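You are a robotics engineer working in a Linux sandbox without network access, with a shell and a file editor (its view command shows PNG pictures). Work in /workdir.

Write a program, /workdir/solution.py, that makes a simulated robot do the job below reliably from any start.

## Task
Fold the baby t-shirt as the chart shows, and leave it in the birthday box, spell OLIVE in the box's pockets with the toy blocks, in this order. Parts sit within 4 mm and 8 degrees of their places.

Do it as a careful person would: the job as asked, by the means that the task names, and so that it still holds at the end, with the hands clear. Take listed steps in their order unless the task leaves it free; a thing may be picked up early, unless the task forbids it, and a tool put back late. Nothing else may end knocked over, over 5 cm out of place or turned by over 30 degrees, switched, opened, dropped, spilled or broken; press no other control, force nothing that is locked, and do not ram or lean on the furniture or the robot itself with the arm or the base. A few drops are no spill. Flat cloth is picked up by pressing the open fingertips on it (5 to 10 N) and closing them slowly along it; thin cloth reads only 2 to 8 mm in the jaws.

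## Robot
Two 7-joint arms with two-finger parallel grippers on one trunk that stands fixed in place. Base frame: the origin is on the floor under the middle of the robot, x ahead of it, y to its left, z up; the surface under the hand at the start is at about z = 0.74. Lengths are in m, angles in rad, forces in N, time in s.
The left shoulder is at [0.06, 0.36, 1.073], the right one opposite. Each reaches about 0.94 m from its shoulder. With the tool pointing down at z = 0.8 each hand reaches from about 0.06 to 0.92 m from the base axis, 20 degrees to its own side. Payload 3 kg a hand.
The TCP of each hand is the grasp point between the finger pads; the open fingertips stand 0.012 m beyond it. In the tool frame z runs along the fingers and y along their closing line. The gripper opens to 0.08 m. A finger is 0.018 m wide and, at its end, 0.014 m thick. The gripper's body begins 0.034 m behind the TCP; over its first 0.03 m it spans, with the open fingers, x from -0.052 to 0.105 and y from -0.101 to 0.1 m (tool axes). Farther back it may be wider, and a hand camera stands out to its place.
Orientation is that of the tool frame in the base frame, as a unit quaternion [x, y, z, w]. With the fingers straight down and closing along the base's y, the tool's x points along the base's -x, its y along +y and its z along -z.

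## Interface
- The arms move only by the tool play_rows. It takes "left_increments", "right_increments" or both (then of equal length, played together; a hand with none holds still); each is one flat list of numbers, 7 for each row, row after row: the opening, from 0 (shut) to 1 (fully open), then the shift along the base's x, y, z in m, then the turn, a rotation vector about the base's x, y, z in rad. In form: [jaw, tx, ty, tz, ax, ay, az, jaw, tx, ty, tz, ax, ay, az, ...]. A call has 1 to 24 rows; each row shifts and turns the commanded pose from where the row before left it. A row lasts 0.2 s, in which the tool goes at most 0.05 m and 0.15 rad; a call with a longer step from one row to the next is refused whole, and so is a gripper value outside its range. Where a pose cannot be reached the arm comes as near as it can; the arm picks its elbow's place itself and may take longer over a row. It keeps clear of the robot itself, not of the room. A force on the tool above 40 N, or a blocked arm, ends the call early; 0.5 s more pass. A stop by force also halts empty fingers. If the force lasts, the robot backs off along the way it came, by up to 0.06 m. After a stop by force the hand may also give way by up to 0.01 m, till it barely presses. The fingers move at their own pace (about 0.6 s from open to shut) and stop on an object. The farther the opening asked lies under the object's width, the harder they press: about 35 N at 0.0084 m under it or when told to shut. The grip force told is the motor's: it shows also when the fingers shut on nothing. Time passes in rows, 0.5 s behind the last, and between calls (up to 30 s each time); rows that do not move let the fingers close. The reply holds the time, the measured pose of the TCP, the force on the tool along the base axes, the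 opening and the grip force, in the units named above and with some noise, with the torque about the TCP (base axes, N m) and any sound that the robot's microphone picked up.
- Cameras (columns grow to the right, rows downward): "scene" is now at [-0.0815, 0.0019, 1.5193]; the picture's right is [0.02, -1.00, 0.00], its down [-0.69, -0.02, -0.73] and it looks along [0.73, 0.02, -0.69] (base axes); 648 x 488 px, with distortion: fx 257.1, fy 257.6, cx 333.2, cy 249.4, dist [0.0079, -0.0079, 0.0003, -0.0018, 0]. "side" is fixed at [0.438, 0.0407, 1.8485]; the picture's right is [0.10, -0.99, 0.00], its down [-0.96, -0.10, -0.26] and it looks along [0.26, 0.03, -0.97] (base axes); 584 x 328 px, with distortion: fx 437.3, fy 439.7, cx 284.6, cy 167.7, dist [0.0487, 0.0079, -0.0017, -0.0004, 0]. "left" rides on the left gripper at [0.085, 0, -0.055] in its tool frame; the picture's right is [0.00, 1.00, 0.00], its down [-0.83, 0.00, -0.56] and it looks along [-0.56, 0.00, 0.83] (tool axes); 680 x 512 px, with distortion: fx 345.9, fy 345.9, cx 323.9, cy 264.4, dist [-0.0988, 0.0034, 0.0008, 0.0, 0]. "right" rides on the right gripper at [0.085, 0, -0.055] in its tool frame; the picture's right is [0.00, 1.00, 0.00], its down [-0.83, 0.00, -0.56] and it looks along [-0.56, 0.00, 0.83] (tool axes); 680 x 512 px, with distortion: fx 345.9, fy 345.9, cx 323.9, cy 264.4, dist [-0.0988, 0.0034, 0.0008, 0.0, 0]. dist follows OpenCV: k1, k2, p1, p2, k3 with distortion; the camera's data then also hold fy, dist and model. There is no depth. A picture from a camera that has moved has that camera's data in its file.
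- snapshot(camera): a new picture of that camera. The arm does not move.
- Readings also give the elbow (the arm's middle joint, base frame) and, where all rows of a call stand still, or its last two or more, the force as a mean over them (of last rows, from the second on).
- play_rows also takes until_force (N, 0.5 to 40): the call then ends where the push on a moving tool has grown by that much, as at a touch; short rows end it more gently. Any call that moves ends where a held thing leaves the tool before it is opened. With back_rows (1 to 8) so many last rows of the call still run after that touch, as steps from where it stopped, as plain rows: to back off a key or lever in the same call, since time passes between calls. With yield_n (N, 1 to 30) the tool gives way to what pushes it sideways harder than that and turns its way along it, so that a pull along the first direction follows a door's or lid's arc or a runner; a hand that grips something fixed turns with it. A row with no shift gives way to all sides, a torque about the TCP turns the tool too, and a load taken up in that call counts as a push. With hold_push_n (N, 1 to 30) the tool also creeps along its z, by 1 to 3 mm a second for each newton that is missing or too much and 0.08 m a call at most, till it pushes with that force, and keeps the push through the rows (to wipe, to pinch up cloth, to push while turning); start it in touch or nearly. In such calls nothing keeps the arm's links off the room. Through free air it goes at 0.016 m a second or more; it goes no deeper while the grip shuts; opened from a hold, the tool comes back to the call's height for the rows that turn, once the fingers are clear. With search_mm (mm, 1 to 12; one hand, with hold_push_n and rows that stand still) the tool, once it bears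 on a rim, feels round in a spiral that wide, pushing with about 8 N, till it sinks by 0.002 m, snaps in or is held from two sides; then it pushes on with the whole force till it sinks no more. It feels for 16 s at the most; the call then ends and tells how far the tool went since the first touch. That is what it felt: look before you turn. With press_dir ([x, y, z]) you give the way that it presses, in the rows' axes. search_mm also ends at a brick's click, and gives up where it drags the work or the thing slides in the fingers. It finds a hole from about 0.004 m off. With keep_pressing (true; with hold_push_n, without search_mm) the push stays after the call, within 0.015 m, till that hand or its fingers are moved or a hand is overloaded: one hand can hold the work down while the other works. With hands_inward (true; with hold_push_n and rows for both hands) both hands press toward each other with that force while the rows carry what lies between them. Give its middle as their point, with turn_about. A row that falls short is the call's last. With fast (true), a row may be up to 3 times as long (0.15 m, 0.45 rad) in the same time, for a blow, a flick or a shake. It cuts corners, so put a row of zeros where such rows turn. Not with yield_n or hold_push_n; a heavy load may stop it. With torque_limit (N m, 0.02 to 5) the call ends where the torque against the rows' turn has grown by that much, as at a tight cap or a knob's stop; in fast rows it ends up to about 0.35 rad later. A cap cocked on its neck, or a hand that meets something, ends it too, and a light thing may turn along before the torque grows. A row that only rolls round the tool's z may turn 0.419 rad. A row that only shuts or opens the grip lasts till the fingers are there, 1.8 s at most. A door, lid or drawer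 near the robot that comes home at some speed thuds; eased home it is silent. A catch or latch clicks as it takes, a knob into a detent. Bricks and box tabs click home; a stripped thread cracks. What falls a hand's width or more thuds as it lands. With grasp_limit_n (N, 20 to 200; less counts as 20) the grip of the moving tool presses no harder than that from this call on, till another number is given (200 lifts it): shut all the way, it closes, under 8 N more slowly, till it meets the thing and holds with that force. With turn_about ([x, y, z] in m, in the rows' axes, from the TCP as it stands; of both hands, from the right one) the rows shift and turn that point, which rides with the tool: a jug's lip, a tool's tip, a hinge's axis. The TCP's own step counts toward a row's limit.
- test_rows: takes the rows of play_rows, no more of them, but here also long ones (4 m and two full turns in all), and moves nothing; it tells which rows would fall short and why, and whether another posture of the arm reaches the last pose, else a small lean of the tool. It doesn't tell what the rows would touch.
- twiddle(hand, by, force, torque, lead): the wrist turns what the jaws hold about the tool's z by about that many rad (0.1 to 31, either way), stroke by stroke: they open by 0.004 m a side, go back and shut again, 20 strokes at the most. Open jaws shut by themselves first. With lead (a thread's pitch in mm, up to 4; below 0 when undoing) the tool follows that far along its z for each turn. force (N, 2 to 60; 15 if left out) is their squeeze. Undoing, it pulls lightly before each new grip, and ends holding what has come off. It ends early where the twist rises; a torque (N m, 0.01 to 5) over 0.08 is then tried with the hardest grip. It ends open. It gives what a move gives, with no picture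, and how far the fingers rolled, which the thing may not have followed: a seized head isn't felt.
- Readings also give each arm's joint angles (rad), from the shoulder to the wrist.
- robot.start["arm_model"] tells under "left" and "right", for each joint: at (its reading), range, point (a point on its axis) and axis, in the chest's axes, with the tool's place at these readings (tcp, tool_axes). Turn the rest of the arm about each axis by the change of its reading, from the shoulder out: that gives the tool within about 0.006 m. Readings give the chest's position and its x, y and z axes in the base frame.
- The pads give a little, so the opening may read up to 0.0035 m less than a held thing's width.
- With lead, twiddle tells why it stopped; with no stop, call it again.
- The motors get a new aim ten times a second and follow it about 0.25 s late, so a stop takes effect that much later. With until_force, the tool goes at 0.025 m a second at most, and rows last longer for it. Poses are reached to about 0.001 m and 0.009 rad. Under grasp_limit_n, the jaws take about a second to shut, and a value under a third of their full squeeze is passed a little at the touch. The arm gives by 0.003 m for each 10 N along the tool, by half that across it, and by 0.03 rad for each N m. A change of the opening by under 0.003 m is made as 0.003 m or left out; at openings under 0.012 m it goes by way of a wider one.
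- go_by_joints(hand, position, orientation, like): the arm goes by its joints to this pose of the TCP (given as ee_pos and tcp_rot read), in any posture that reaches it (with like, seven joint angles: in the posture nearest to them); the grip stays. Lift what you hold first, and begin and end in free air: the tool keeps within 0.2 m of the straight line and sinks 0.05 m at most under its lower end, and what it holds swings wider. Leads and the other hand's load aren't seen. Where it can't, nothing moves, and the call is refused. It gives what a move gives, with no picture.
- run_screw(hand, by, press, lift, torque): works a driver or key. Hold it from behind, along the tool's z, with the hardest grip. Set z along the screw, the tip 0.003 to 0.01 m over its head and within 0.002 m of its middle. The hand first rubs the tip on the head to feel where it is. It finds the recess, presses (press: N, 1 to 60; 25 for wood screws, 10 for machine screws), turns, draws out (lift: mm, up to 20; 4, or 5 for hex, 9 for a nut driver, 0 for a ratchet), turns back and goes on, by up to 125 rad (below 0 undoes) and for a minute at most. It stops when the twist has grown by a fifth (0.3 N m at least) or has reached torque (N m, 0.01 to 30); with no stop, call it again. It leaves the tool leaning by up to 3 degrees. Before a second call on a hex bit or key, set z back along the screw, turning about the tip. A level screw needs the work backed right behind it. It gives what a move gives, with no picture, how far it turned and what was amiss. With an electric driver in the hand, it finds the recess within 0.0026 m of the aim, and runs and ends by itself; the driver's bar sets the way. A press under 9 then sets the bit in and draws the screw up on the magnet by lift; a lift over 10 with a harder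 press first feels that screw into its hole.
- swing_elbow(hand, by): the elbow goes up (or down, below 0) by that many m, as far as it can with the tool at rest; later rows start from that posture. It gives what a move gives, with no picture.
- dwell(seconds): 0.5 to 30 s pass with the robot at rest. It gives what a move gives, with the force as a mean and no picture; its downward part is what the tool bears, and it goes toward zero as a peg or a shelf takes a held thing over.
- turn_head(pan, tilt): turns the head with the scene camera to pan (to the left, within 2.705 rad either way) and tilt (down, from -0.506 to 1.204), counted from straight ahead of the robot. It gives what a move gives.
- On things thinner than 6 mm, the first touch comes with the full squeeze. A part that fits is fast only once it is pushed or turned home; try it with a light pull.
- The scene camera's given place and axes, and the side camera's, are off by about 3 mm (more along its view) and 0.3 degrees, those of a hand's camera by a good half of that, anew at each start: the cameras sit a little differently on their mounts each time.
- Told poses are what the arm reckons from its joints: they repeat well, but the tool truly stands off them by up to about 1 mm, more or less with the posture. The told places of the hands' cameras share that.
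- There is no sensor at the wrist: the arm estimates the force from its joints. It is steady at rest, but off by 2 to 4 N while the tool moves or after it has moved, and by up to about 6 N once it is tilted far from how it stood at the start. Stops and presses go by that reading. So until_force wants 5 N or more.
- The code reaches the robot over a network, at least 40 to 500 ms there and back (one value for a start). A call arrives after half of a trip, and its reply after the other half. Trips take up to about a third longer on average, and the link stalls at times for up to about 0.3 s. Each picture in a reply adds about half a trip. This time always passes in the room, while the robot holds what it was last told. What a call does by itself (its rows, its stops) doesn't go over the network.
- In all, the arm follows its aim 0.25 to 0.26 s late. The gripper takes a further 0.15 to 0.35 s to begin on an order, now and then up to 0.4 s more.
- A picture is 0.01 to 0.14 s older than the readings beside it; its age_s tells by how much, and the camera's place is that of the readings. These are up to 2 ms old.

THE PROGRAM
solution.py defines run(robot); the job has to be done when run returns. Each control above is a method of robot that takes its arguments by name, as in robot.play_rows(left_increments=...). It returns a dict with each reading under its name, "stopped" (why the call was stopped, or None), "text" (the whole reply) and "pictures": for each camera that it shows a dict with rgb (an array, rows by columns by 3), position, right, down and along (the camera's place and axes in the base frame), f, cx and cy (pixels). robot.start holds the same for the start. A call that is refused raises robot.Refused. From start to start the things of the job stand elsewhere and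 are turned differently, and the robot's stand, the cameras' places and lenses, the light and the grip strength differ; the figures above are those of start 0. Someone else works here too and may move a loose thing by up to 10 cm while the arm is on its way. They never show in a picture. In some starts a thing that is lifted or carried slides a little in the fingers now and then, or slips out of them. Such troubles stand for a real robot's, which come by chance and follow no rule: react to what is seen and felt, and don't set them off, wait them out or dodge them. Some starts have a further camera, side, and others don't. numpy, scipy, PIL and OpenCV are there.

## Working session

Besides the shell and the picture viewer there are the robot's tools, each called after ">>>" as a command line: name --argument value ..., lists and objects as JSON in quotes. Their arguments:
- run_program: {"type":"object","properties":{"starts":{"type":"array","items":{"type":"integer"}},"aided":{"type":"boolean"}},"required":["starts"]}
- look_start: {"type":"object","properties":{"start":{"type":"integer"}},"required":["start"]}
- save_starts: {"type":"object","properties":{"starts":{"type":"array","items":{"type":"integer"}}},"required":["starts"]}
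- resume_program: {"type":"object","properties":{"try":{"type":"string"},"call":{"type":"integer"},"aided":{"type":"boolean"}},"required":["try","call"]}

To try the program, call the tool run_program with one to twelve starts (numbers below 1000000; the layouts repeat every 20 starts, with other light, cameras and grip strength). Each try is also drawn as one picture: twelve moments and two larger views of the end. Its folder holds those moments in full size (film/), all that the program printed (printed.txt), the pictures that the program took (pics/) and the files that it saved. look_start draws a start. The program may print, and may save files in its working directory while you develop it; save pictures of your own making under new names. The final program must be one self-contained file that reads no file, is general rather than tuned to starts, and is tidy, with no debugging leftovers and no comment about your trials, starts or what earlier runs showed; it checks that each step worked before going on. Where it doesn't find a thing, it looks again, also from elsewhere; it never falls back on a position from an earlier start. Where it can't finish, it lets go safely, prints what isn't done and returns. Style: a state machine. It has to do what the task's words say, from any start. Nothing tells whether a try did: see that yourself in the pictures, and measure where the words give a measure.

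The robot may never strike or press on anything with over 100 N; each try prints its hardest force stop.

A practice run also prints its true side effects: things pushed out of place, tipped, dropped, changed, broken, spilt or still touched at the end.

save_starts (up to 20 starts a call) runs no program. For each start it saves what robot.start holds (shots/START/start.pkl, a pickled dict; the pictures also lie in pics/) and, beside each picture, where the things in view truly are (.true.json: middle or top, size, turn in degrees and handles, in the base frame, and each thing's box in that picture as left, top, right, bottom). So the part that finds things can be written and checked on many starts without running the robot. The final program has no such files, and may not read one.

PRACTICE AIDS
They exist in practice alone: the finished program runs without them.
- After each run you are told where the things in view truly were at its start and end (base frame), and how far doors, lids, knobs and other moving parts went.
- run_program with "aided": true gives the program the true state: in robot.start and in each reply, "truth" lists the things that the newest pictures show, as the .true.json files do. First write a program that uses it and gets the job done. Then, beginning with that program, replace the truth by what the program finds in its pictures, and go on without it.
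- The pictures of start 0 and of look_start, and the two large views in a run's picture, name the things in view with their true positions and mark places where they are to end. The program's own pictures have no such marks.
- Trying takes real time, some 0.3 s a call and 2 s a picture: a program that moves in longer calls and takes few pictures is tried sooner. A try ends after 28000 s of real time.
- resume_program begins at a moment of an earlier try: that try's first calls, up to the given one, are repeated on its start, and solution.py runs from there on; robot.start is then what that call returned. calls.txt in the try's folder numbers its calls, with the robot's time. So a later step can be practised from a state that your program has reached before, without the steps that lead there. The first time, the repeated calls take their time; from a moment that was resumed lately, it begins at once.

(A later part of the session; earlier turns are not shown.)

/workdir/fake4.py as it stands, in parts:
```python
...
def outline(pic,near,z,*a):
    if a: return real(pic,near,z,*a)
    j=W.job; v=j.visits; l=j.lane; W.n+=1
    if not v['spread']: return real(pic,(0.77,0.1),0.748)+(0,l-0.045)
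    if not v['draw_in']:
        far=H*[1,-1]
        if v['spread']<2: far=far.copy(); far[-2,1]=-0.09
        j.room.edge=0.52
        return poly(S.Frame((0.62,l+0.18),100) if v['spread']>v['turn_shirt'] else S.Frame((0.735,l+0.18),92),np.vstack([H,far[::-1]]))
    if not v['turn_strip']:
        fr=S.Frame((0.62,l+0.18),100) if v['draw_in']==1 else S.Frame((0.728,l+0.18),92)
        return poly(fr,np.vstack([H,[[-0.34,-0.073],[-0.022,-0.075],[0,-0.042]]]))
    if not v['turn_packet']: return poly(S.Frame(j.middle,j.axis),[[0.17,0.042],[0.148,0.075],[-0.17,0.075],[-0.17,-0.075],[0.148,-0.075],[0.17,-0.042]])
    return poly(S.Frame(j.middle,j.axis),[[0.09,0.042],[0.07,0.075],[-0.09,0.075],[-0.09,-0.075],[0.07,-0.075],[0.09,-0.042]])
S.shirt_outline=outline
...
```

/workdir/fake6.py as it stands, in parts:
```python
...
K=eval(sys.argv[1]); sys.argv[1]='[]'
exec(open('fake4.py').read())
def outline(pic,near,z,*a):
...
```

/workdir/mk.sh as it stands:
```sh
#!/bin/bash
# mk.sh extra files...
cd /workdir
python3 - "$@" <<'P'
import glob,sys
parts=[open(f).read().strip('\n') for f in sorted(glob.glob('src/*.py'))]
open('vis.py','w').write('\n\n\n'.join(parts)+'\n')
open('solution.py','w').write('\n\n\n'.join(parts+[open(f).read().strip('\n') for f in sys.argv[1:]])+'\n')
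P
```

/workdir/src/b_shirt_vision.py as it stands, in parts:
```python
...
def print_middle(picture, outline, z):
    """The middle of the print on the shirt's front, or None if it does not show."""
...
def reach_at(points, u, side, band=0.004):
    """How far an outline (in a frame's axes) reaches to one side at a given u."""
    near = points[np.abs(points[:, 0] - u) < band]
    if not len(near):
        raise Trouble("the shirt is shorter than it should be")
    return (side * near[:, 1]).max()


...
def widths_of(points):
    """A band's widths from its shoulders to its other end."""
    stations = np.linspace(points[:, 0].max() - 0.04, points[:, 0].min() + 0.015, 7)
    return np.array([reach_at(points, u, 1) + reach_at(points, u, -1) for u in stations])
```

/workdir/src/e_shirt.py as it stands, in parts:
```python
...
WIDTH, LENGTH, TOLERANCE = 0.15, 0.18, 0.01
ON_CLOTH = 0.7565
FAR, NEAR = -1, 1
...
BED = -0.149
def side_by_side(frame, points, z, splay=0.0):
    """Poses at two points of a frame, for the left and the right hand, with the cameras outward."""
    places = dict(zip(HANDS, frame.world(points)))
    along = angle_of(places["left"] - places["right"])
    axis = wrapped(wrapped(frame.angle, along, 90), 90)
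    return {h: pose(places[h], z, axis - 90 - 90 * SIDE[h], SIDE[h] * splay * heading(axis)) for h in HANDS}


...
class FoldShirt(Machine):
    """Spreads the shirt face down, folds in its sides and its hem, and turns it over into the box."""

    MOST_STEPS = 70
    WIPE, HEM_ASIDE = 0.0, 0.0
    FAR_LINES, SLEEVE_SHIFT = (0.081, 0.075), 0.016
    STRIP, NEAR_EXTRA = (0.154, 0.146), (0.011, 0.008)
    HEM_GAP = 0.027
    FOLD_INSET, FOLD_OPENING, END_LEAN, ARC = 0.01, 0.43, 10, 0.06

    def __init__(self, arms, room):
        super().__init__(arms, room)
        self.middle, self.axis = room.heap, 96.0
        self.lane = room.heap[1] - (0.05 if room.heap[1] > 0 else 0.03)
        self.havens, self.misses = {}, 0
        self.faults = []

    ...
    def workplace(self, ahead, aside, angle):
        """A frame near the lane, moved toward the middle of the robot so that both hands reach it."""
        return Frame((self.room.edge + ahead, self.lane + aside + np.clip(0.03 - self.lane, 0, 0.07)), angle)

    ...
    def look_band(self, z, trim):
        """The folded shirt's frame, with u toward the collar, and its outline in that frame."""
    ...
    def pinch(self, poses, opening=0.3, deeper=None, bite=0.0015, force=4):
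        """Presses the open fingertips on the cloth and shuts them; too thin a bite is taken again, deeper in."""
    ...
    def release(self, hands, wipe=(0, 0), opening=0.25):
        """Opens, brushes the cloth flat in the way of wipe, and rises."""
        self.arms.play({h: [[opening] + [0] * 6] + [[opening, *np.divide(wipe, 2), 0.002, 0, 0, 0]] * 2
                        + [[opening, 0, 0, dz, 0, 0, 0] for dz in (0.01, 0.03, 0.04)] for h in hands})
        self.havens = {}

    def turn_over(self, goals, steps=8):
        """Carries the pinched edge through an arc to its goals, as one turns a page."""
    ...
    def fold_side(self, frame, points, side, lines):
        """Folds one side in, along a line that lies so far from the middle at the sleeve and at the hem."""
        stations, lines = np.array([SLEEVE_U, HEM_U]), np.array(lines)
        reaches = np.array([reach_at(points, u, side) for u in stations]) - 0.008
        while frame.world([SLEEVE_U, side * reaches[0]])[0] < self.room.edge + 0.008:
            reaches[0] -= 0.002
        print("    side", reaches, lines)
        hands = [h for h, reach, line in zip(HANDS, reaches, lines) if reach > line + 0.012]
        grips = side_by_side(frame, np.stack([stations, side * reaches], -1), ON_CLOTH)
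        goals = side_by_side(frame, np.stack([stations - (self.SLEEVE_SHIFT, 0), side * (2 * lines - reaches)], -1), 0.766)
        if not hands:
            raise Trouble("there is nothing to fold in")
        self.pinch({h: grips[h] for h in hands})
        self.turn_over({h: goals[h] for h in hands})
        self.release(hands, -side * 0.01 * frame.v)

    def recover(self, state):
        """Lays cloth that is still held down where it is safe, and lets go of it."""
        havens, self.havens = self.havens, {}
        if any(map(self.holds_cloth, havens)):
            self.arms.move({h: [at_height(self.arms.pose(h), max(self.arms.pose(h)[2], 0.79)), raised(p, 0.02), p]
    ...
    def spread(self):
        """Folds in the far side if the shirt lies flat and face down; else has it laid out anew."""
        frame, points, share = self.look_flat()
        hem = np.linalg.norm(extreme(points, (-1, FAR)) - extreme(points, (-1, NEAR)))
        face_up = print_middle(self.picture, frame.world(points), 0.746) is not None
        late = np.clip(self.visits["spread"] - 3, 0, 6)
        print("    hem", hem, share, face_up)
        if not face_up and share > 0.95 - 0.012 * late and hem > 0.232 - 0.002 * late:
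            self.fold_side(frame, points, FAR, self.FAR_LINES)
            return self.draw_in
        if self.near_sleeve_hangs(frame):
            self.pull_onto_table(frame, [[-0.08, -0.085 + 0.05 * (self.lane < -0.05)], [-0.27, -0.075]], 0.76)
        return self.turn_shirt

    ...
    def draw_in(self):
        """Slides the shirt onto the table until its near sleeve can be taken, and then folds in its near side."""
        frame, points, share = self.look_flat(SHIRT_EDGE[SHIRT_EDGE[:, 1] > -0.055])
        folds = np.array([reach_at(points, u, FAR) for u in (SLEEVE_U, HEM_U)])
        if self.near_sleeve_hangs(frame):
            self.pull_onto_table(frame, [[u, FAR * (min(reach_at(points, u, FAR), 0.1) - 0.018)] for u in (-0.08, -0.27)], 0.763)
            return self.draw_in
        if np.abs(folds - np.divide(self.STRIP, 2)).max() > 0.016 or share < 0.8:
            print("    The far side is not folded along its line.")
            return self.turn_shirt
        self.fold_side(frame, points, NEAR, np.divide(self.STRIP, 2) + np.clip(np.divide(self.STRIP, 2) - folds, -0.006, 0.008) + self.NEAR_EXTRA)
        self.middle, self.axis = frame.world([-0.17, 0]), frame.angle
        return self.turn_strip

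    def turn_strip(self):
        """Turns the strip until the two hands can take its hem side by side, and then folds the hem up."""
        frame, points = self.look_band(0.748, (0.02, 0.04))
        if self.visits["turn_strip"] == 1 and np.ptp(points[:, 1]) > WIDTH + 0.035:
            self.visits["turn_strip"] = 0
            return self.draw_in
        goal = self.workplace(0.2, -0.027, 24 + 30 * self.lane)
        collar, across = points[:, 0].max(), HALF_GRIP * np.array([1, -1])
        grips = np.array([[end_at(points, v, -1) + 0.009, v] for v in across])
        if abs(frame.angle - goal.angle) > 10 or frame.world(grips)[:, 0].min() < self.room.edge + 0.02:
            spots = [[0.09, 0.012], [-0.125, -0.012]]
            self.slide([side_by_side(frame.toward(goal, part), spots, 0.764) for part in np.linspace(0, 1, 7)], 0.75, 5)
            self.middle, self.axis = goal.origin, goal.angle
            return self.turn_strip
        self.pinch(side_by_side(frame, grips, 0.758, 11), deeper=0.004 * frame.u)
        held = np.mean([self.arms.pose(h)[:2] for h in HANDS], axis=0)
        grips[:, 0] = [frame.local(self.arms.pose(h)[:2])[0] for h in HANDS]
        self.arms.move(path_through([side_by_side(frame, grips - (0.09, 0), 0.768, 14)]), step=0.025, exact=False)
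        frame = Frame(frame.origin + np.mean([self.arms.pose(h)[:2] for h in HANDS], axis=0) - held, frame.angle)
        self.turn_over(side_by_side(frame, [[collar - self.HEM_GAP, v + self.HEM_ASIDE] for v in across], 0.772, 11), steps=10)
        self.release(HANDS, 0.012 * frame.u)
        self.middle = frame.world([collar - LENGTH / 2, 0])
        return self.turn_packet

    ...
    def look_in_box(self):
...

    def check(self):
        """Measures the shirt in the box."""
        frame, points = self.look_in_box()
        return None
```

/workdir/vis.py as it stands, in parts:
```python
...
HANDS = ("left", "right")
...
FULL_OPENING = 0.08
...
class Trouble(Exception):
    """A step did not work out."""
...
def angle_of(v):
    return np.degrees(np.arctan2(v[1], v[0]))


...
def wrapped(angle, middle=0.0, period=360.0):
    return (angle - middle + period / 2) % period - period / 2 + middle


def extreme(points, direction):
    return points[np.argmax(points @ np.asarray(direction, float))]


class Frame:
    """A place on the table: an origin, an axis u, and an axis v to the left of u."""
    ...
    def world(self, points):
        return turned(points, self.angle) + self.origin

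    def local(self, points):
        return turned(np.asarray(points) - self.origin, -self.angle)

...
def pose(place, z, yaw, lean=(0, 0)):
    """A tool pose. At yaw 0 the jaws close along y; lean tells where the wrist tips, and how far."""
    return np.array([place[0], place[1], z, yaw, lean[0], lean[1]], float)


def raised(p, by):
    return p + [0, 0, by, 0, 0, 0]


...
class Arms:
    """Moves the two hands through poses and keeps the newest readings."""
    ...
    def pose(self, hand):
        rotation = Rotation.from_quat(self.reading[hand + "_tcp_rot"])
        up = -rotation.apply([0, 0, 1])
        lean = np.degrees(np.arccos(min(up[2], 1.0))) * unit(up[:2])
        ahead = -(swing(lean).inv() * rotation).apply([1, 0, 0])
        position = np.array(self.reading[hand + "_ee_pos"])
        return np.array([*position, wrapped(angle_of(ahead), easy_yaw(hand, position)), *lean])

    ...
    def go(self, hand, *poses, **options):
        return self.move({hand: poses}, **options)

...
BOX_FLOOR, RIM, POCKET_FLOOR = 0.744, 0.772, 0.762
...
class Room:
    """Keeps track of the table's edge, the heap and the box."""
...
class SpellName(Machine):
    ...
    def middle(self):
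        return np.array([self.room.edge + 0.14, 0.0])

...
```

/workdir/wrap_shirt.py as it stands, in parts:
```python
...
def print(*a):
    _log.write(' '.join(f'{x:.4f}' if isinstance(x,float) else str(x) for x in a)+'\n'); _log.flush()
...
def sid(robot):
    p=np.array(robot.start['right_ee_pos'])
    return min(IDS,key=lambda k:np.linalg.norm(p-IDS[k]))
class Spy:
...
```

```bash
cd /workdir && for f in runs/0{1,2,3}*/log.txt; do awk -v f=$f '/ s: /{st=$3} /STOP/{print f, st, substr($0,1,110)}' $f; done | grep -i "left the" | awk '{print $1,$2,$5,$6,$7,$8,$9,$10,$11,$12,$13}' | head -30; grep -l "moved\|push" runs/*/printed.txt | wc -l; cat src/f_blocks.py
```

```text
runs/010_start6/log.txt STOP row 10 (left hand): the held thing left the
runs/015_start12/log.txt fetch stopped in row 14 (left hand): the held thing
runs/015_start2/log.txt fetch stopped in row 24 (right hand): the held thing
runs/015_start9/log.txt insert stopped in row 1 (right hand): the held thing
runs/018_start2/log.txt fetch stopped in row 9 (left hand): the held thing
runs/018_start5/log.txt fetch stopped in row 10 (left hand): the held thing
runs/018_start6/log.txt fetch stopped in row 2 (left hand): the held thing
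runs/018_start8/log.txt fetch stopped in row 12 (left hand): the held thing
runs/022_start10/log.txt STOP in row 6 (left hand): the held thing left
runs/022_start5/log.txt STOP in row 4 (left hand): the held thing left
runs/023_start0/log.txt turn_strip stopped in row 17 (left hand): the held thing
runs/023_start29/log.txt spread stopped in row 11 (left hand): the held thing
runs/023_start8/log.txt turn_strip stopped in row 3 (left hand): the held thing
5
# ---------------------------------------------------------------- spelling the name

BELOW_TOP, HOVER, CARRY = 0.005, 0.08, 0.84
UPRIGHT_REACH, FARTHEST, WRIST_RANGE = 0.783, 0.872, 140
BLOCK_OPENING = 0.56
BLOCK_EDGE = along_polygon(BLOCK / 2 * np.array([[1, 1], [1, -1], [-1, -1], [-1, 1], [1, 1]]))
BOX_EDGE = along_polygon(np.array([[BOX_BACK, BOX_SIDE], [BOX_BACK, -BOX_SIDE], [BOX_FRONT, -BOX_SIDE],
                                   [BOX_FRONT, BOX_SIDE], [BOX_BACK, BOX_SIDE]]))

Grasp = namedtuple("Grasp", "hand pose opening")


def wrist_twist(hand, place, yaw):
    return abs(yaw - easy_yaw(hand, place))


class SpellName(Machine):
    """The left hand brings each block to the middle of the table; the right hand sets it into its pocket."""

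    MOST_STEPS, MOST_TROUBLES = 110, 14

    def __init__(self, arms, room):
        super().__init__(arms, room)
        self.blocks = {}
        self.seated = set()
        self.letter = NAME[0]
        self.first_look = room.heap[1] + 0.27

    def rest(self, hand):
        return pose((0.5, min(0.42 * SIDE[hand], self.room.box.origin[1] - 0.1) if hand == "right" else 0.42), 0.98, 0)

    def pocket(self, letter):
        return self.room.box.world(POCKETS[NAME.index(letter)])

    # -- planning

    def obstacles(self, letter):
        """Points on the edges of all that stands as high as the fingertips when they take this block."""
        tips = self.blocks[letter].top - BELOW_TOP - 0.014
        edges = [b.frame.world(BLOCK_EDGE) for n, b in self.blocks.items() if n != letter and b.top > tips]
        return np.concatenate(edges + [self.room.box.world(BOX_EDGE) if RIM > tips else np.full((1, 2), 9.0)])

    def clearance(self, letter, grasp):
        """The gap between the things around and the open fingers, or the body of a leaning hand."""
        u, v = Frame(grasp.pose[:2], grasp.pose[3]).local(self.obstacles(letter)).T
        gap = np.maximum(np.abs(u) - 0.012, np.abs(v) - grasp.opening * FULL_OPENING / 2 - 0.018).min()
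        if np.linalg.norm(grasp.pose[4:]) > 15:
            gap = min(gap, np.maximum(np.abs(u - 0.075) - 0.055, np.abs(v) - 0.105).min())
        return gap

    def upright_grasp(self, letter, hand, angle):
        """The grasp from straight above, turned by an angle from the block's letter."""
        block = self.blocks[letter]
        yaw = wrapped(block.frame.angle + angle, easy_yaw(hand, block.frame.origin))
        return Grasp(hand, pose(block.frame.origin, block.top - BELOW_TOP, yaw), BLOCK_OPENING)

    def far_grasp(self, letter, hand):
        """The grasp with the arm stretched out; the jaws turn the block square as they shut."""
        frame = self.blocks[letter].frame
        back = SHOULDER[hand][:2] - frame.origin
        short = np.clip(np.linalg.norm(back) - FARTHEST, 0.0, 0.016)
        yaw = wrapped(angle_of(back), easy_yaw(hand, frame.origin))
        width = BLOCK * np.abs(heading(yaw - frame.angle)).sum()
        place = frame.origin + short * unit(back)
        return Grasp(hand, in_reach(hand, pose(place, ON_TABLE - 0.007, yaw)), (width + 0.014) / FULL_OPENING)

    def best_grasp(self, letter, turn=0.0):
        """The grasp with room for the fingers, and for the wrist to turn the block by so much."""
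        block = self.blocks[letter]
        hand = min(HANDS, key=lambda h: distance_from(h, block.frame.origin))
        if distance_from(hand, block.frame.origin) > UPRIGHT_REACH and block.top == ON_TABLE:
            return self.far_grasp(letter, hand)

        def worth(grasp):
            twist = max(wrist_twist(hand, grasp.pose, grasp.pose[3]), wrist_twist(hand, self.middle(), grasp.pose[3] + turn))
            return min(self.clearance(letter, grasp), 0.008) - twist * 2e-5 - 0.1 * (twist > WRIST_RANGE)

        return max((self.upright_grasp(letter, hand, angle) for angle in (0, 90, 180, 270)), key=worth)

    def ready(self, letter):
        """Whether the right hand can take this block as its pocket needs it."""
        block, grasp = self.blocks[letter], self.upright_grasp(letter, "right", 90)
        return (block.letter_up and block.top == ON_TABLE and distance_from("right", grasp.pose) < UPRIGHT_REACH
                and wrist_twist("right", grasp.pose, grasp.pose[3]) < WRIST_RANGE and self.clearance(letter, grasp) > 0)

    def middle(self):
        return np.array([self.room.edge + 0.14, 0.0])

    def free_spot(self, letter, room):
        """A place that both hands reach, with so much room around it or else the most."""
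        spots = [self.middle() + (x, y) for x in np.arange(-0.05, 0.1, 0.01) for y in np.arange(-0.2, 0.2, 0.01)]
        spots = np.array([spot for spot in spots if not over_box(self.room.box, spot)
                          and max(distance_from(h, spot) for h in HANDS) < UPRIGHT_REACH - 0.015])
        taken = [b.frame.world(BLOCK_EDGE) for n, b in self.blocks.items() if n != letter]
        gaps = cKDTree(np.concatenate(taken + [self.room.box.world(BOX_EDGE)])).query(spots)[0]
        return spots[np.argmax(np.minimum(gaps, room) - 0.1 * np.linalg.norm(spots - self.middle(), axis=1))]

    # -- looking

    def visit(self, hand, goal, jaw=None):
        """Takes a hand to a pose, and the other one out of its way."""
        self.arms.rise(HANDS, CARRY)
        other = HANDS[hand == "left"]
        if np.linalg.norm(self.arms.pose(other)[:2] - goal[:2]) < 0.3:
            self.arms.go(other, self.rest(other), exact=False)
        self.arms.move({hand: [goal], other: [self.rest(other)]}, jaw={hand: jaw})

    def note(self, block):
        letter = block.letter
        if letter in "OI":
            before = self.blocks[letter].frame.angle if letter in self.blocks else self.room.box.angle
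            block = block._replace(frame=Frame(block.frame.origin, wrapped(block.frame.angle, before, 180)))
        self.blocks[letter] = block
        print("    saw", letter, block.frame.origin, block.frame.angle, block[2:])

    def look_closely(self, grasp):
        """Looks at the block from above its grasp, and tells whether it lies as was thought."""
        before = self.blocks[self.letter]
        self.visit(grasp.hand, raised(grasp.pose, HOVER), jaw=1.0)
        sightings = find_blocks(self.arms.picture(grasp.hand), self.letter, before.frame.origin, 0.13, self.room.box)
        found = best_sightings(sightings, [b for b in self.blocks.values() if b is not before])
        if not found:
            raise Trouble(f"the {self.letter} is no longer where it was")
        block = found[0]
        self.note(block)
        turn = wrapped(block.frame.angle - before.frame.angle, 0, 360 if block.letter_up else 90)
        return (np.linalg.norm(block.frame.origin - before.frame.origin) < 0.015 and abs(turn) < 15
                and block.letter_up == before.letter_up)

    def sits_in_pocket(self, picture, letter, slack):
        guess = Frame(self.pocket(letter), self.room.box.angle)
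        block = refine_top(picture, match_top(picture, guess, IN_POCKET, letter, 10))
        turn = wrapped(block.frame.angle - guess.angle, 0, 180 if letter in "OI" else 360)
        print("    seat", letter, (block.frame.origin - guess.origin) * 1000, turn, block[2:])
        if not (block.letter_up and block.likeness > 0.72 and abs(turn) < 5
                and np.linalg.norm(block.frame.origin - guess.origin) < slack):
            return False
        self.blocks[letter] = block
        return True

    # -- handling blocks

    def holds_block(self, hand):
        return self.arms.grip(hand) > 5 and 0.024 < self.arms.width(hand) < 0.048

    def take(self, grasp):
        """Grasps the block and lifts it; gives the pose at which it was grasped."""
        hand = grasp.hand
        self.arms.go(hand, raised(grasp.pose, 0.022), jaw=grasp.opening, step=0.02)
        if self.arms.go(hand, grasp.pose, until_force=12):
            raise Trouble("the fingers came down on something")
        self.arms.set_jaws([hand], 0.0)
        held = self.arms.pose(hand)
        print("    took", (held - grasp.pose) * [1000, 1000, 1000, 1, 1, 1], held[3:], self.arms.width(hand), self.arms.grip(hand))
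        if not self.holds_block(hand):
            raise Trouble("the jaws did not shut on a block")
        self.arms.go(hand, at_height(held, max(CARRY, held[2] + 0.05)))
        return held

    def set_down(self, hand, goal):
        self.arms.go(hand, at_height(goal, self.arms.pose(hand)[2]), raised(goal, 0.016))
        if not self.holds_block(hand):
            raise Slipped("the block has left the jaws")
        self.arms.go(hand, raised(goal, -0.003), until_force=6)
        print("    down", self.arms.pose(hand) - goal)
        self.arms.set_jaws([hand], self.arms.width(hand) / FULL_OPENING + 0.2)
        self.arms.rise([hand], CARRY)

    def shift_block(self, turn, room):
        """Carries the block to a free spot and turns it on the way."""
        letter, grasp = self.letter, self.best_grasp(self.letter, turn)
        block, leaning = self.blocks[letter], grasp.pose[4:].any()
        spot = self.free_spot(letter, 0.14 if leaning else room)
        held = self.take(grasp)
        if leaning:
            turn = wrapped(held[3] - block.frame.angle, 0, 90)
        z = held[2] - (block.top - ON_TABLE)
        self.set_down(grasp.hand, pose(spot, z, held[3] + (0 if leaning else turn), held[4:]))
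        self.blocks[letter] = block._replace(frame=Frame(spot, block.frame.angle + turn), top=ON_TABLE)

    def letter_side(self, hand):
        """The way that a tipped block's letter faces; if no side shows it, any side will do."""
        frame = self.blocks[self.letter].frame
        sides = [wrapped(frame.angle + 90 * k, 180) for k in range(4)]
        for first in (0, 2):
            yaw = min((wrapped(sides[first] + 180 + aside, easy_yaw(hand, frame.origin)) for aside in (20, 45, 70)),
                      key=lambda y: max(wrist_twist(hand, frame.origin, y), 125) + 0.01 * abs(wrapped(y - frame.angle - 45, 0, 90)))
            self.visit(hand, pose(frame.origin - 0.025 * heading(yaw), 0.83, yaw), jaw=1.0)
            picture = self.arms.picture(hand)
            for side in sides[first:first + 2]:
                if shows_letter(picture, self.blocks[self.letter], side):
                    return side
        return min(sides, key=lambda side: abs(side - 180))

    def recover(self, state):
        for hand in filter(self.holds_block, HANDS):
            try:
                self.arms.rise([hand], CARRY)
                self.set_down(hand, pose(self.free_spot(self.letter, 0.07), ON_TABLE - BELOW_TOP, self.arms.pose(hand)[3]))
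            except Trouble as trouble:
                print("   ", trouble)
        self.arms.let_go()
        return self.survey

    # -- states

    def survey(self):
        """Finds the box, the blocks that sit in their pockets, and the other blocks."""
        def unsure(letter):
            enough = 0.78 if count > 2 else 0.93
            return letter not in self.seated and (letter not in self.blocks or trust(self.blocks[letter]) < enough)

        self.visit("right", camera_pose(self.room.box.world([BOX_MIDDLE - 0.065, 0]), 1.08, 0, 16), jaw=1.0)
        picture = self.room.look_at_box([k for k, n in enumerate(NAME) if n not in self.seated])
        self.blocks = {}
        self.seated = {n for n in NAME if self.sits_in_pocket(picture, n, 0.006 if n in self.seated else 0.003)}
        seated, sightings = dict(self.blocks), []
        looks = [("left", 0.64, self.first_look, 0), ("right", 0.64, 0.0, 0), ("left", 0.66, 0.55, 0),
                 ("right", 0.66, -0.6, 0), ("left", 0.75, 0.3, -90), ("right", 0.75, -0.3, 90), None]
        for count, look in enumerate(looks):
            for letter in filter(unsure, NAME):
                sightings += find_blocks(picture, letter, (0.75, picture["position"][1]), (0.24, 0.34), self.room.box)
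            self.blocks = dict(seated)
            for block in best_sightings(sightings, seated.values()):
                self.note(block)
            if look is None or not any(map(unsure, NAME)):
                break
            hand, x, y, yaw = look
            self.visit(hand, camera_pose((x, y), 1.1, yaw, 12), jaw=1.0)
            picture = self.arms.picture(hand)
        return self.choose if set(self.blocks) - self.seated else None

    def choose(self):
        """Picks the next letter, or first a block that is in its way."""
        loose = [n for n in NAME if n in self.blocks and n not in self.seated]
        if not loose:
            return self.survey
        strays = [n for n in loose if self.blocks[n].top > ON_TABLE]
        others = sorted((n for n in loose[1:] if not self.ready(n)),
                        key=lambda n: np.linalg.norm(self.blocks[n].frame.origin - self.blocks[loose[0]].frame.origin))
        free = [n for n in loose[:1] + others if self.ready(n) or self.clearance(n, self.best_grasp(n)) > 0]
        self.letter = (strays + free + loose)[0]
        print("    letter", self.letter)
        block = self.blocks[self.letter]
        if self.ready(self.letter):
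            return self.insert
        at_hand = block.top == ON_TABLE and np.linalg.norm(block.frame.origin - self.middle()) < 0.16
        return self.roll if at_hand and not block.letter_up else self.fetch

    def fetch(self):
        """Brings the block to the middle of the table, with its letter upright."""
        def turn():
            block = self.blocks[self.letter]
            return wrapped(self.room.box.angle - block.frame.angle, 0, 360 if block.letter_up else 90)

        if self.look_closely(self.best_grasp(self.letter, turn())):
            self.shift_block(turn(), 0.08)
        return self.choose

    def roll(self):
        """Turns a tipped block's letter toward the robot, and then up."""
        hand = self.best_grasp(self.letter).hand
        if not self.look_closely(self.best_grasp(self.letter)):
            return self.choose
        self.shift_block(180 - self.letter_side(hand), 0.14)
        hand = self.best_grasp(self.letter).hand
        if not self.look_closely(self.upright_grasp(self.letter, hand, 90 * round((180 - self.blocks[self.letter].frame.angle) / 90))):
            return self.choose
        block = self.blocks[self.letter]
        yaw = wrapped(block.frame.angle, 180, 90) - 360 * (hand == "left")
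        grasp = Grasp(hand, pose(block.frame.origin + 0.006 * heading(yaw), 0.763, yaw, 45 * heading(yaw)), BLOCK_OPENING)
        self.arms.go(hand, raised(grasp.pose, 0.06))
        self.take(grasp)
        self.set_down(hand, pose(block.frame.origin, 0.77, yaw, -24 * heading(yaw)))
        return self.survey

    def insert(self):
        """Sets the block into its pocket, and looks whether it sits there."""
        letter, arms = self.letter, self.arms
        if not self.look_closely(self.upright_grasp(letter, "right", 90)):
            return self.choose
        held = self.take(self.upright_grasp(letter, "right", 90))
        in_hand = Frame(held[:2], held[3]).local(self.blocks[letter].frame.origin)[0]
        above_foot = held[2] - TABLE
        yaw = self.room.box.angle + 90
        arms.go("right", pose(self.pocket(letter) + 0.02 * heading(yaw), 0.85, yaw))
        first = NAME.index(letter)
        empty = [k for k in range(first, min(first + 2, len(NAME))) if NAME[k] not in self.seated]
        box, clearness = fit_pockets(arms.picture("right"), self.room.box, empty, 0.008, 0.0004)
        print("    pockets", box.origin, box.angle, clearness)
        if clearness < 0.1:
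            raise Trouble("the pocket is not where it was")
        self.room.box, yaw = box, box.angle + 90
        goal = pose(self.pocket(letter) - in_hand * heading(yaw), RIM + above_foot, yaw)
        lean = in_reach("right", raised(goal, POCKET_FLOOR - RIM))[4:]
        goal = pose(goal[:2] + above_foot * np.radians(lean), goal[2], yaw, lean)
        arms.go("right", at_height(goal, 0.84), raised(goal, 0.009), step=0.02)
        print("    over", (arms.pose("right") - goal) * [1000, 1000, 1000, 1, 1, 1], lean)
        arms.go("right", raised(goal, 0.005))
        print("    over", (arms.pose("right") - goal) * [1000, 1000, 1000, 1, 1, 1])
        arms.go("right", raised(goal, POCKET_FLOOR - RIM), until_force=6)
        print("    touch", (arms.pose("right") - goal) * [1000, 1000, 1000, 1, 1, 1])
        if arms.pose("right")[2] > goal[2] - 0.005:
            arms.set_jaws(["right"], 0.0, 0.0, hold_push_n=8, search_mm=4)
            print("    felt", (arms.pose("right") - goal) * [1000, 1000, 1000, 1, 1, 1], arms.reading["text"][:300])
        if arms.pose("right")[2] > goal[2] - 0.003:
            raise Trouble("the block does not go into its pocket")
        arms.set_jaws(["right"], 0.52)
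        arms.go("right", at_height(arms.pose("right"), 0.82), pose(self.pocket(letter), 0.87, yaw))
        if not self.sits_in_pocket(arms.picture("right"), letter, 0.003):
            raise Trouble("the block does not sit in its pocket")
        self.seated.add(letter)
        return self.choose
```

```bash
cd /workdir && cp src/e_shirt.py e_shirt_032.py && python3 - <<'E'
s=open('src/b_shirt_vision.py').read()
s+='''

def neck_of(points):
    """The point between the collar's tips."""
    return np.mean([extreme(points, (1, side * 0.3)) for side in (1, -1)], axis=0)
'''
open('src/b_shirt_vision.py','w').write(s)
s=open('src/e_shirt.py').read()
s=s.replace("""    FAR_LINES, SLEEVE_SHIFT = (0.081, 0.075), 0.016
    STRIP, NEAR_EXTRA = (0.154, 0.146), (0.011, 0.008)
    HEM_GAP = 0.027
""","""    FAR_LINES, SLEEVE_SHIFT = (0.078, 0.068), 0.016
    STRIP, NEAR_EXTRA = (0.151, 0.134), (0.011, 0.008)
    HEM_GAP, REDO, TUCK = 0.024, 0, 0.078
""")
a=s.index("        grips = side_by_side(frame, np.stack([stations, side * reaches], -1), ON_CLOTH)"); b=s.index("    def recover(self, state):")
s=s[:a]+'''        if not hands:
            raise Trouble("there is nothing to fold in")
        grips = side_by_side(frame, np.stack([stations, side * reaches], -1), ON_CLOTH)
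        self.pinch({h: grips[h] for h in hands}, deeper=-side * 0.004 * frame.v)
        reaches = np.array([side * frame.local(self.arms.pose(h)[:2])[1] for h in HANDS])
        goals = side_by_side(frame, np.stack([stations - (self.SLEEVE_SHIFT, 0), side * (2 * lines - reaches)], -1), 0.766) if len(hands) == 2 else None
        self.turn_over({h: goals[h] for h in hands})
        self.release(hands, -side * 0.01 * frame.v)

'''+s[b:]
s=s.replace('''        hands = [h for h, reach, line in zip(HANDS, reaches, lines) if reach > line + 0.012]
        if not hands:
            raise Trouble("there is nothing to fold in")
''','''        if (reaches < lines + 0.012).any():
            print("    This side is not spread out.")
            return False
''').replace('''        self.pinch({h: grips[h] for h in hands}, deeper''','''        self.pinch(grips, deeper''').replace(", 0.766) if len(hands) == 2 else None",", 0.766)").replace('''        self.turn_over({h: goals[h] for h in hands})
        self.release(hands, -side * 0.01 * frame.v)
''','''        self.turn_over(goals)
        self.release(HANDS, -side * 0.01 * frame.v)
        return True
''')
s=s.replace('''        if not face_up and share > 0.95 - 0.012 * late and hem > 0.232 - 0.002 * late:
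            self.fold_side(frame, points, FAR, self.FAR_LINES)
            return self.draw_in
''','''        if not face_up and share > 0.95 - 0.012 * late and hem > 0.232 - 0.002 * late:
            if self.fold_side(frame, points, FAR, self.FAR_LINES):
                return self.draw_in
''').replace('''late = np.clip(self.visits["spread"] - 3, 0, 6)''','''late = np.clip(self.visits["spread"] - 3 - 2 * self.refolds, 0, 6)''')
s=s.replace("self.havens, self.misses = {}, 0","self.havens, self.misses, self.refolds = {}, 0, 0")
a=s.index("        if np.abs(folds - np.divide(self.STRIP, 2)).max() > 0.016"); b=s.index("        goal = self.workplace(0.2, -0.027")
s=s[:a]+'''        halves = np.divide(self.STRIP, 2)
        if (np.abs(folds - halves) > np.array([0.012, 0.016]) + 0.003 * self.refolds).any() or share < 0.8:
            return self.refold("the far side is not folded along its line")
        if not self.fold_side(frame, points, NEAR, halves + np.clip(halves - folds, -0.007, 0.008) + self.NEAR_EXTRA):
            return self.refold("the near side is not spread out")
        self.middle, self.axis = frame.world([-0.17, 0]), frame.angle
        return self.check_strip

    def refold(self, why):
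        print(f"    Folding anew: {why}.")
        self.refolds += 1
        return self.turn_shirt

    def check_strip(self):
        """Has the shirt folded anew unless the strip is as wide as it should be, with the collar in its middle."""
        frame, points = self.look_band(0.748, (0.02, 0.04))
        widths, slack = widths_of(points), 0.002 * self.refolds
        print("    neck", neck_of(points))
        if self.refolds < self.REDO or abs(widths[:4].max() - 0.151) > 0.007 + slack or widths[-1] > 0.147 + slack:
            return self.refold("the strip is not as wide as it should be")
        if abs(neck_of(points)[1]) > 0.01 + slack:
            return self.refold("the collar is not in the middle")
        return self.turn_strip

    def turn_strip(self):
        """Turns the strip until the two hands can take its hem side by side, and then folds the hem up."""
        frame, points = self.look_band(0.748, (0.02, 0.04))
'''+s[b:]
a=s.index("    def check(self):")
s=s[:a]+'''    def tuck_in(self, frame, points, side):
        """Pushes what sticks out on one side back, with the fingertips close above the box's floor."""
        reach = (side * points[:, 1]).max()
        out = points[side * points[:, 1] > max(reach - 0.006, WIDTH / 2), 0]
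        box, u = self.room.box, np.clip(np.median(out), points[:, 0].min() + 0.03, points[:, 0].max() - 0.05)
        opening = np.clip((np.ptp(out) - 0.03) / FULL_OPENING, 0.1, 0.6)
        start = box.local(frame.world([u, side * (reach + 0.016)]))
        start = box.world([np.clip(start[0], BED - 0.103, BED + 0.103), start[1]])
        start, end = (pose(place, BOX_FLOOR + 0.014, wrapped(frame.angle + 90, 0, 180)) for place in (start, frame.world([u, side * 0.079])))
        print("    tuck", side, reach, u, opening)
        self.arms.go("right", raised(start, 0.06), raised(start, 0.03), jaw=opening)
        self.arms.go("right", start, end, raised(start + 0.6 * (end - start), 0.01), raised(start, 0.06), step=0.008)

    def check(self):
        """Measures the shirt in the box, and tucks in what sticks out."""
        band, points = self.look_in_box()
        neck, u = neck_of(points), points[:, 0].min() + 0.025
        foot = np.array([u, (reach_at(points, u, 1) - reach_at(points, u, -1)) / 2])
        print("    neck", neck, print_middle(self.picture, band.world(points), 0.77))
        frame = Frame(band.world(foot), band.angle + angle_of(neck - foot))
        square = frame.local(band.world(points))
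        side = max((1, -1), key=lambda s: (s * square[:, 1]).max())
        if (side * square[:, 1]).max() > self.TUCK and self.visits["check"] < 3:
            self.tuck_in(frame, square, side)
            return self.check
        return None
'''
open('src/e_shirt.py','w').write(s)
s=open('fake4.py').read()
s=s.replace("if not v['turn_strip']:","if not v['check_strip']:")
s=s.replace("[-0.17,0.075],[-0.17,-0.075]","[-0.17,0.068],[-0.17,-0.068]").replace("[[0.09,0.042],[0.07,0.075],","[[0.09,0.042],[0.07,0.075+0.012*(v['check']==1)],")
open('fake4.py','w').write(s)
E
cat > exp033.py <<'E'
def run(robot):
    k=sid(robot); t0=time.time(); F=FoldShirt
    F.REDO=int(k%4==0)
    print('exp',k,F.REDO)
    try:
        arms=Arms(Spy(robot)); room=Room(arms); job=FoldShirt(arms,room)
        job.MOST_STEPS=40; job.MOST_TROUBLES=4
        job.run(job.open_heap)
    except Exception: print(traceback.format_exc()[-300:])
    print('real',time.time()-t0)
E
./mk.sh wrap_shirt.py exp033.py && python3 fake4.py "[1]" v; grep -n "TWIST\|Trace\|reach" log.txt; grep -v "^      " log.txt | cut -c1-120 | tail -42;  tail -18 log.txt | grep "^      " | cut -c1-150; sed -n '/def fold_side/,/def recover/p' src/e_shirt.py
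```

```text
    pinch {'left': (array([  0.5411,   0.1357,   0.7565, -90.    ,   0.    ,  -0.    ]), 0.003, 30), 'right': (array([ 0
59 s: spread
    flat [0.6198 0.2274] 100.0336 1.0000 far [0.1559 0.1945 0.1721 0.1291 0.127  0.1248]
    hem 0.2480 1.0000 False
    side [0.1865 0.1168] [0.078 0.068]
    pinch {'left': (array([  0.8209,   0.1614,   0.7565, -79.9664,  -0.    ,   0.    ]), 0.003, 30), 'right': (array([  
69 s: draw_in
    flat [0.6202 0.2275] 100.0054 0.9259 far [0.0747 0.0743 0.074  0.0737 0.0733 0.0729]
77 s: draw_in
    flat [0.7274 0.2279] 92.1651 1.0000 far [0.0753 0.0748 0.0743 0.0739 0.0733 0.0728]
    side [0.1861 0.1171] [0.0872 0.0692]
    pinch {'left': (array([  0.5452,   0.1209,   0.7565, -87.8349,   0.    ,  -0.    ]), 0.003, 30), 'right': (array([ 0
87 s: check_strip
    band [0.7338 0.0585] 92.1651 length 0.3400 widths [0.1493 0.1473 0.1452 0.1431 0.141  0.1389 0.1368]
    neck [ 0.1695 -0.    ]
89 s: turn_strip
    band [0.7338 0.059 ] 92.1651 length 0.3400 widths [0.1493 0.1473 0.1452 0.1431 0.141  0.1389 0.1368]
97 s: turn_strip
    band [0.7205 0.0207] 25.4251 length 0.3400 widths [0.1493 0.1473 0.1452 0.1431 0.141  0.1389 0.1368]
    pinch {'left': (array([  0.5523,  -0.0017,   0.758 , -64.5749,  -4.7226,   9.9346]), 0.003, 30), 'right': (array([  
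112 s: turn_packet
    band [0.7091 0.0154] 25.4251 length 0.1800 widths [0.15 0.15 0.15 0.15 0.15 0.15 0.15]
    box (array([ 0.841, -0.3  ]), 0.0)
129 s: turn_packet
    band [ 0.692  -0.0479] -90.0000 length 0.1800 widths [0.15 0.15 0.15 0.15 0.15 0.15 0.15]
    box (array([ 0.841, -0.3  ]), 0.0)
    pinch {'right': (array([ 0.692,  0.03 ,  0.766,  0.   , -0.   , -0.   ]), 0.003, 30)}
143 s: smooth
    box (array([ 0.841, -0.3  ]), 0.0)
    final [ 0.692  -0.3021] 90.0000 length 0.1800 widths [0.15 0.15 0.15 0.15 0.15 0.15 0.15] 0.1500
    pat 0.7720
    pat 0.7720
152 s: check
    box (array([ 0.841, -0.3  ]), 0.0)
    final [ 0.6888 -0.3011] 92.1439 length 0.1843 widths [0.1608 0.1591 0.1575 0.1559 0.1543 0.1527 0.1511] 0.1619
    neck [ 0.0909 -0.0066] [ 0.6889 -0.3011]
    tuck 1 0.0869 0.1031 0.5867
162 s: check
    box (array([ 0.841, -0.3  ]), 0.0)
    final [ 0.692  -0.3021] 90.0000 length 0.1800 widths [0.15 0.15 0.15 0.15 0.15 0.15 0.15] 0.1500
    neck [0.0921 0.    ] [ 0.692  -0.3021]
real 0.7940
          153.1 [  0.53    0.388   0.95  -90.      0.     -0.   ] [ 0.692 -0.372  0.84  90.    -0.     0.   ] 
          153.8 [  0.53    0.388   0.95  -90.      0.     -0.   ] [ 0.692 -0.372  0.84  90.    -0.     0.   ] 
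          156.5 [  0.53    0.388   0.95  -90.      0.     -0.   ] [ 0.726 -0.3    1.004  0.    16.     0.   ] 
          158.2 [  0.53    0.388   0.95  -90.      0.     -0.   ] [ 0.589 -0.264  0.788 -0.262  0.    -0.   ] 
          161.9 [  0.53    0.388   0.95  -90.      0.     -0.   ] [ 0.589 -0.264  0.818 -0.262  0.    -0.   ] 
          162.6 [  0.53    0.388   0.95  -90.      0.     -0.   ] [ 0.589 -0.264  0.84  -0.262  0.    -0.   ] 
          163.3 [  0.53    0.388   0.95  -90.      0.     -0.   ] [ 0.589 -0.264  0.84  -0.262  0.    -0.   ] 
          164.8 [  0.53    0.388   0.95  -90.      0.     -0.   ] [ 0.726 -0.3    1.004 -0.    16.     0.   ] 
    def fold_side(self, frame, points, side, lines):
        """Folds one side in, along a line that lies so far from the middle at the sleeve and at the hem."""
        stations, lines = np.array([SLEEVE_U, HEM_U]), np.array(lines)
        reaches = np.array([reach_at(points, u, side) for u in stations]) - 0.008
        while frame.world([SLEEVE_U, side * reaches[0]])[0] < self.room.edge + 0.008:
            reaches[0] -= 0.002
        print("    side", reaches, lines)
        if (reaches < lines + 0.012).any():
            print("    This side is not spread out.")
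            return False
        grips = side_by_side(frame, np.stack([stations, side * reaches], -1), ON_CLOTH)
        self.pinch(grips, deeper=-side * 0.004 * frame.v)
        reaches = np.array([side * frame.local(self.arms.pose(h)[:2])[1] for h in HANDS])
        goals = side_by_side(frame, np.stack([stations - (self.SLEEVE_SHIFT, 0), side * (2 * lines - reaches)], -1), 0.766)
        self.turn_over(goals)
        self.release(HANDS, -side * 0.01 * frame.v)
        return True

    def recover(self, state):
```

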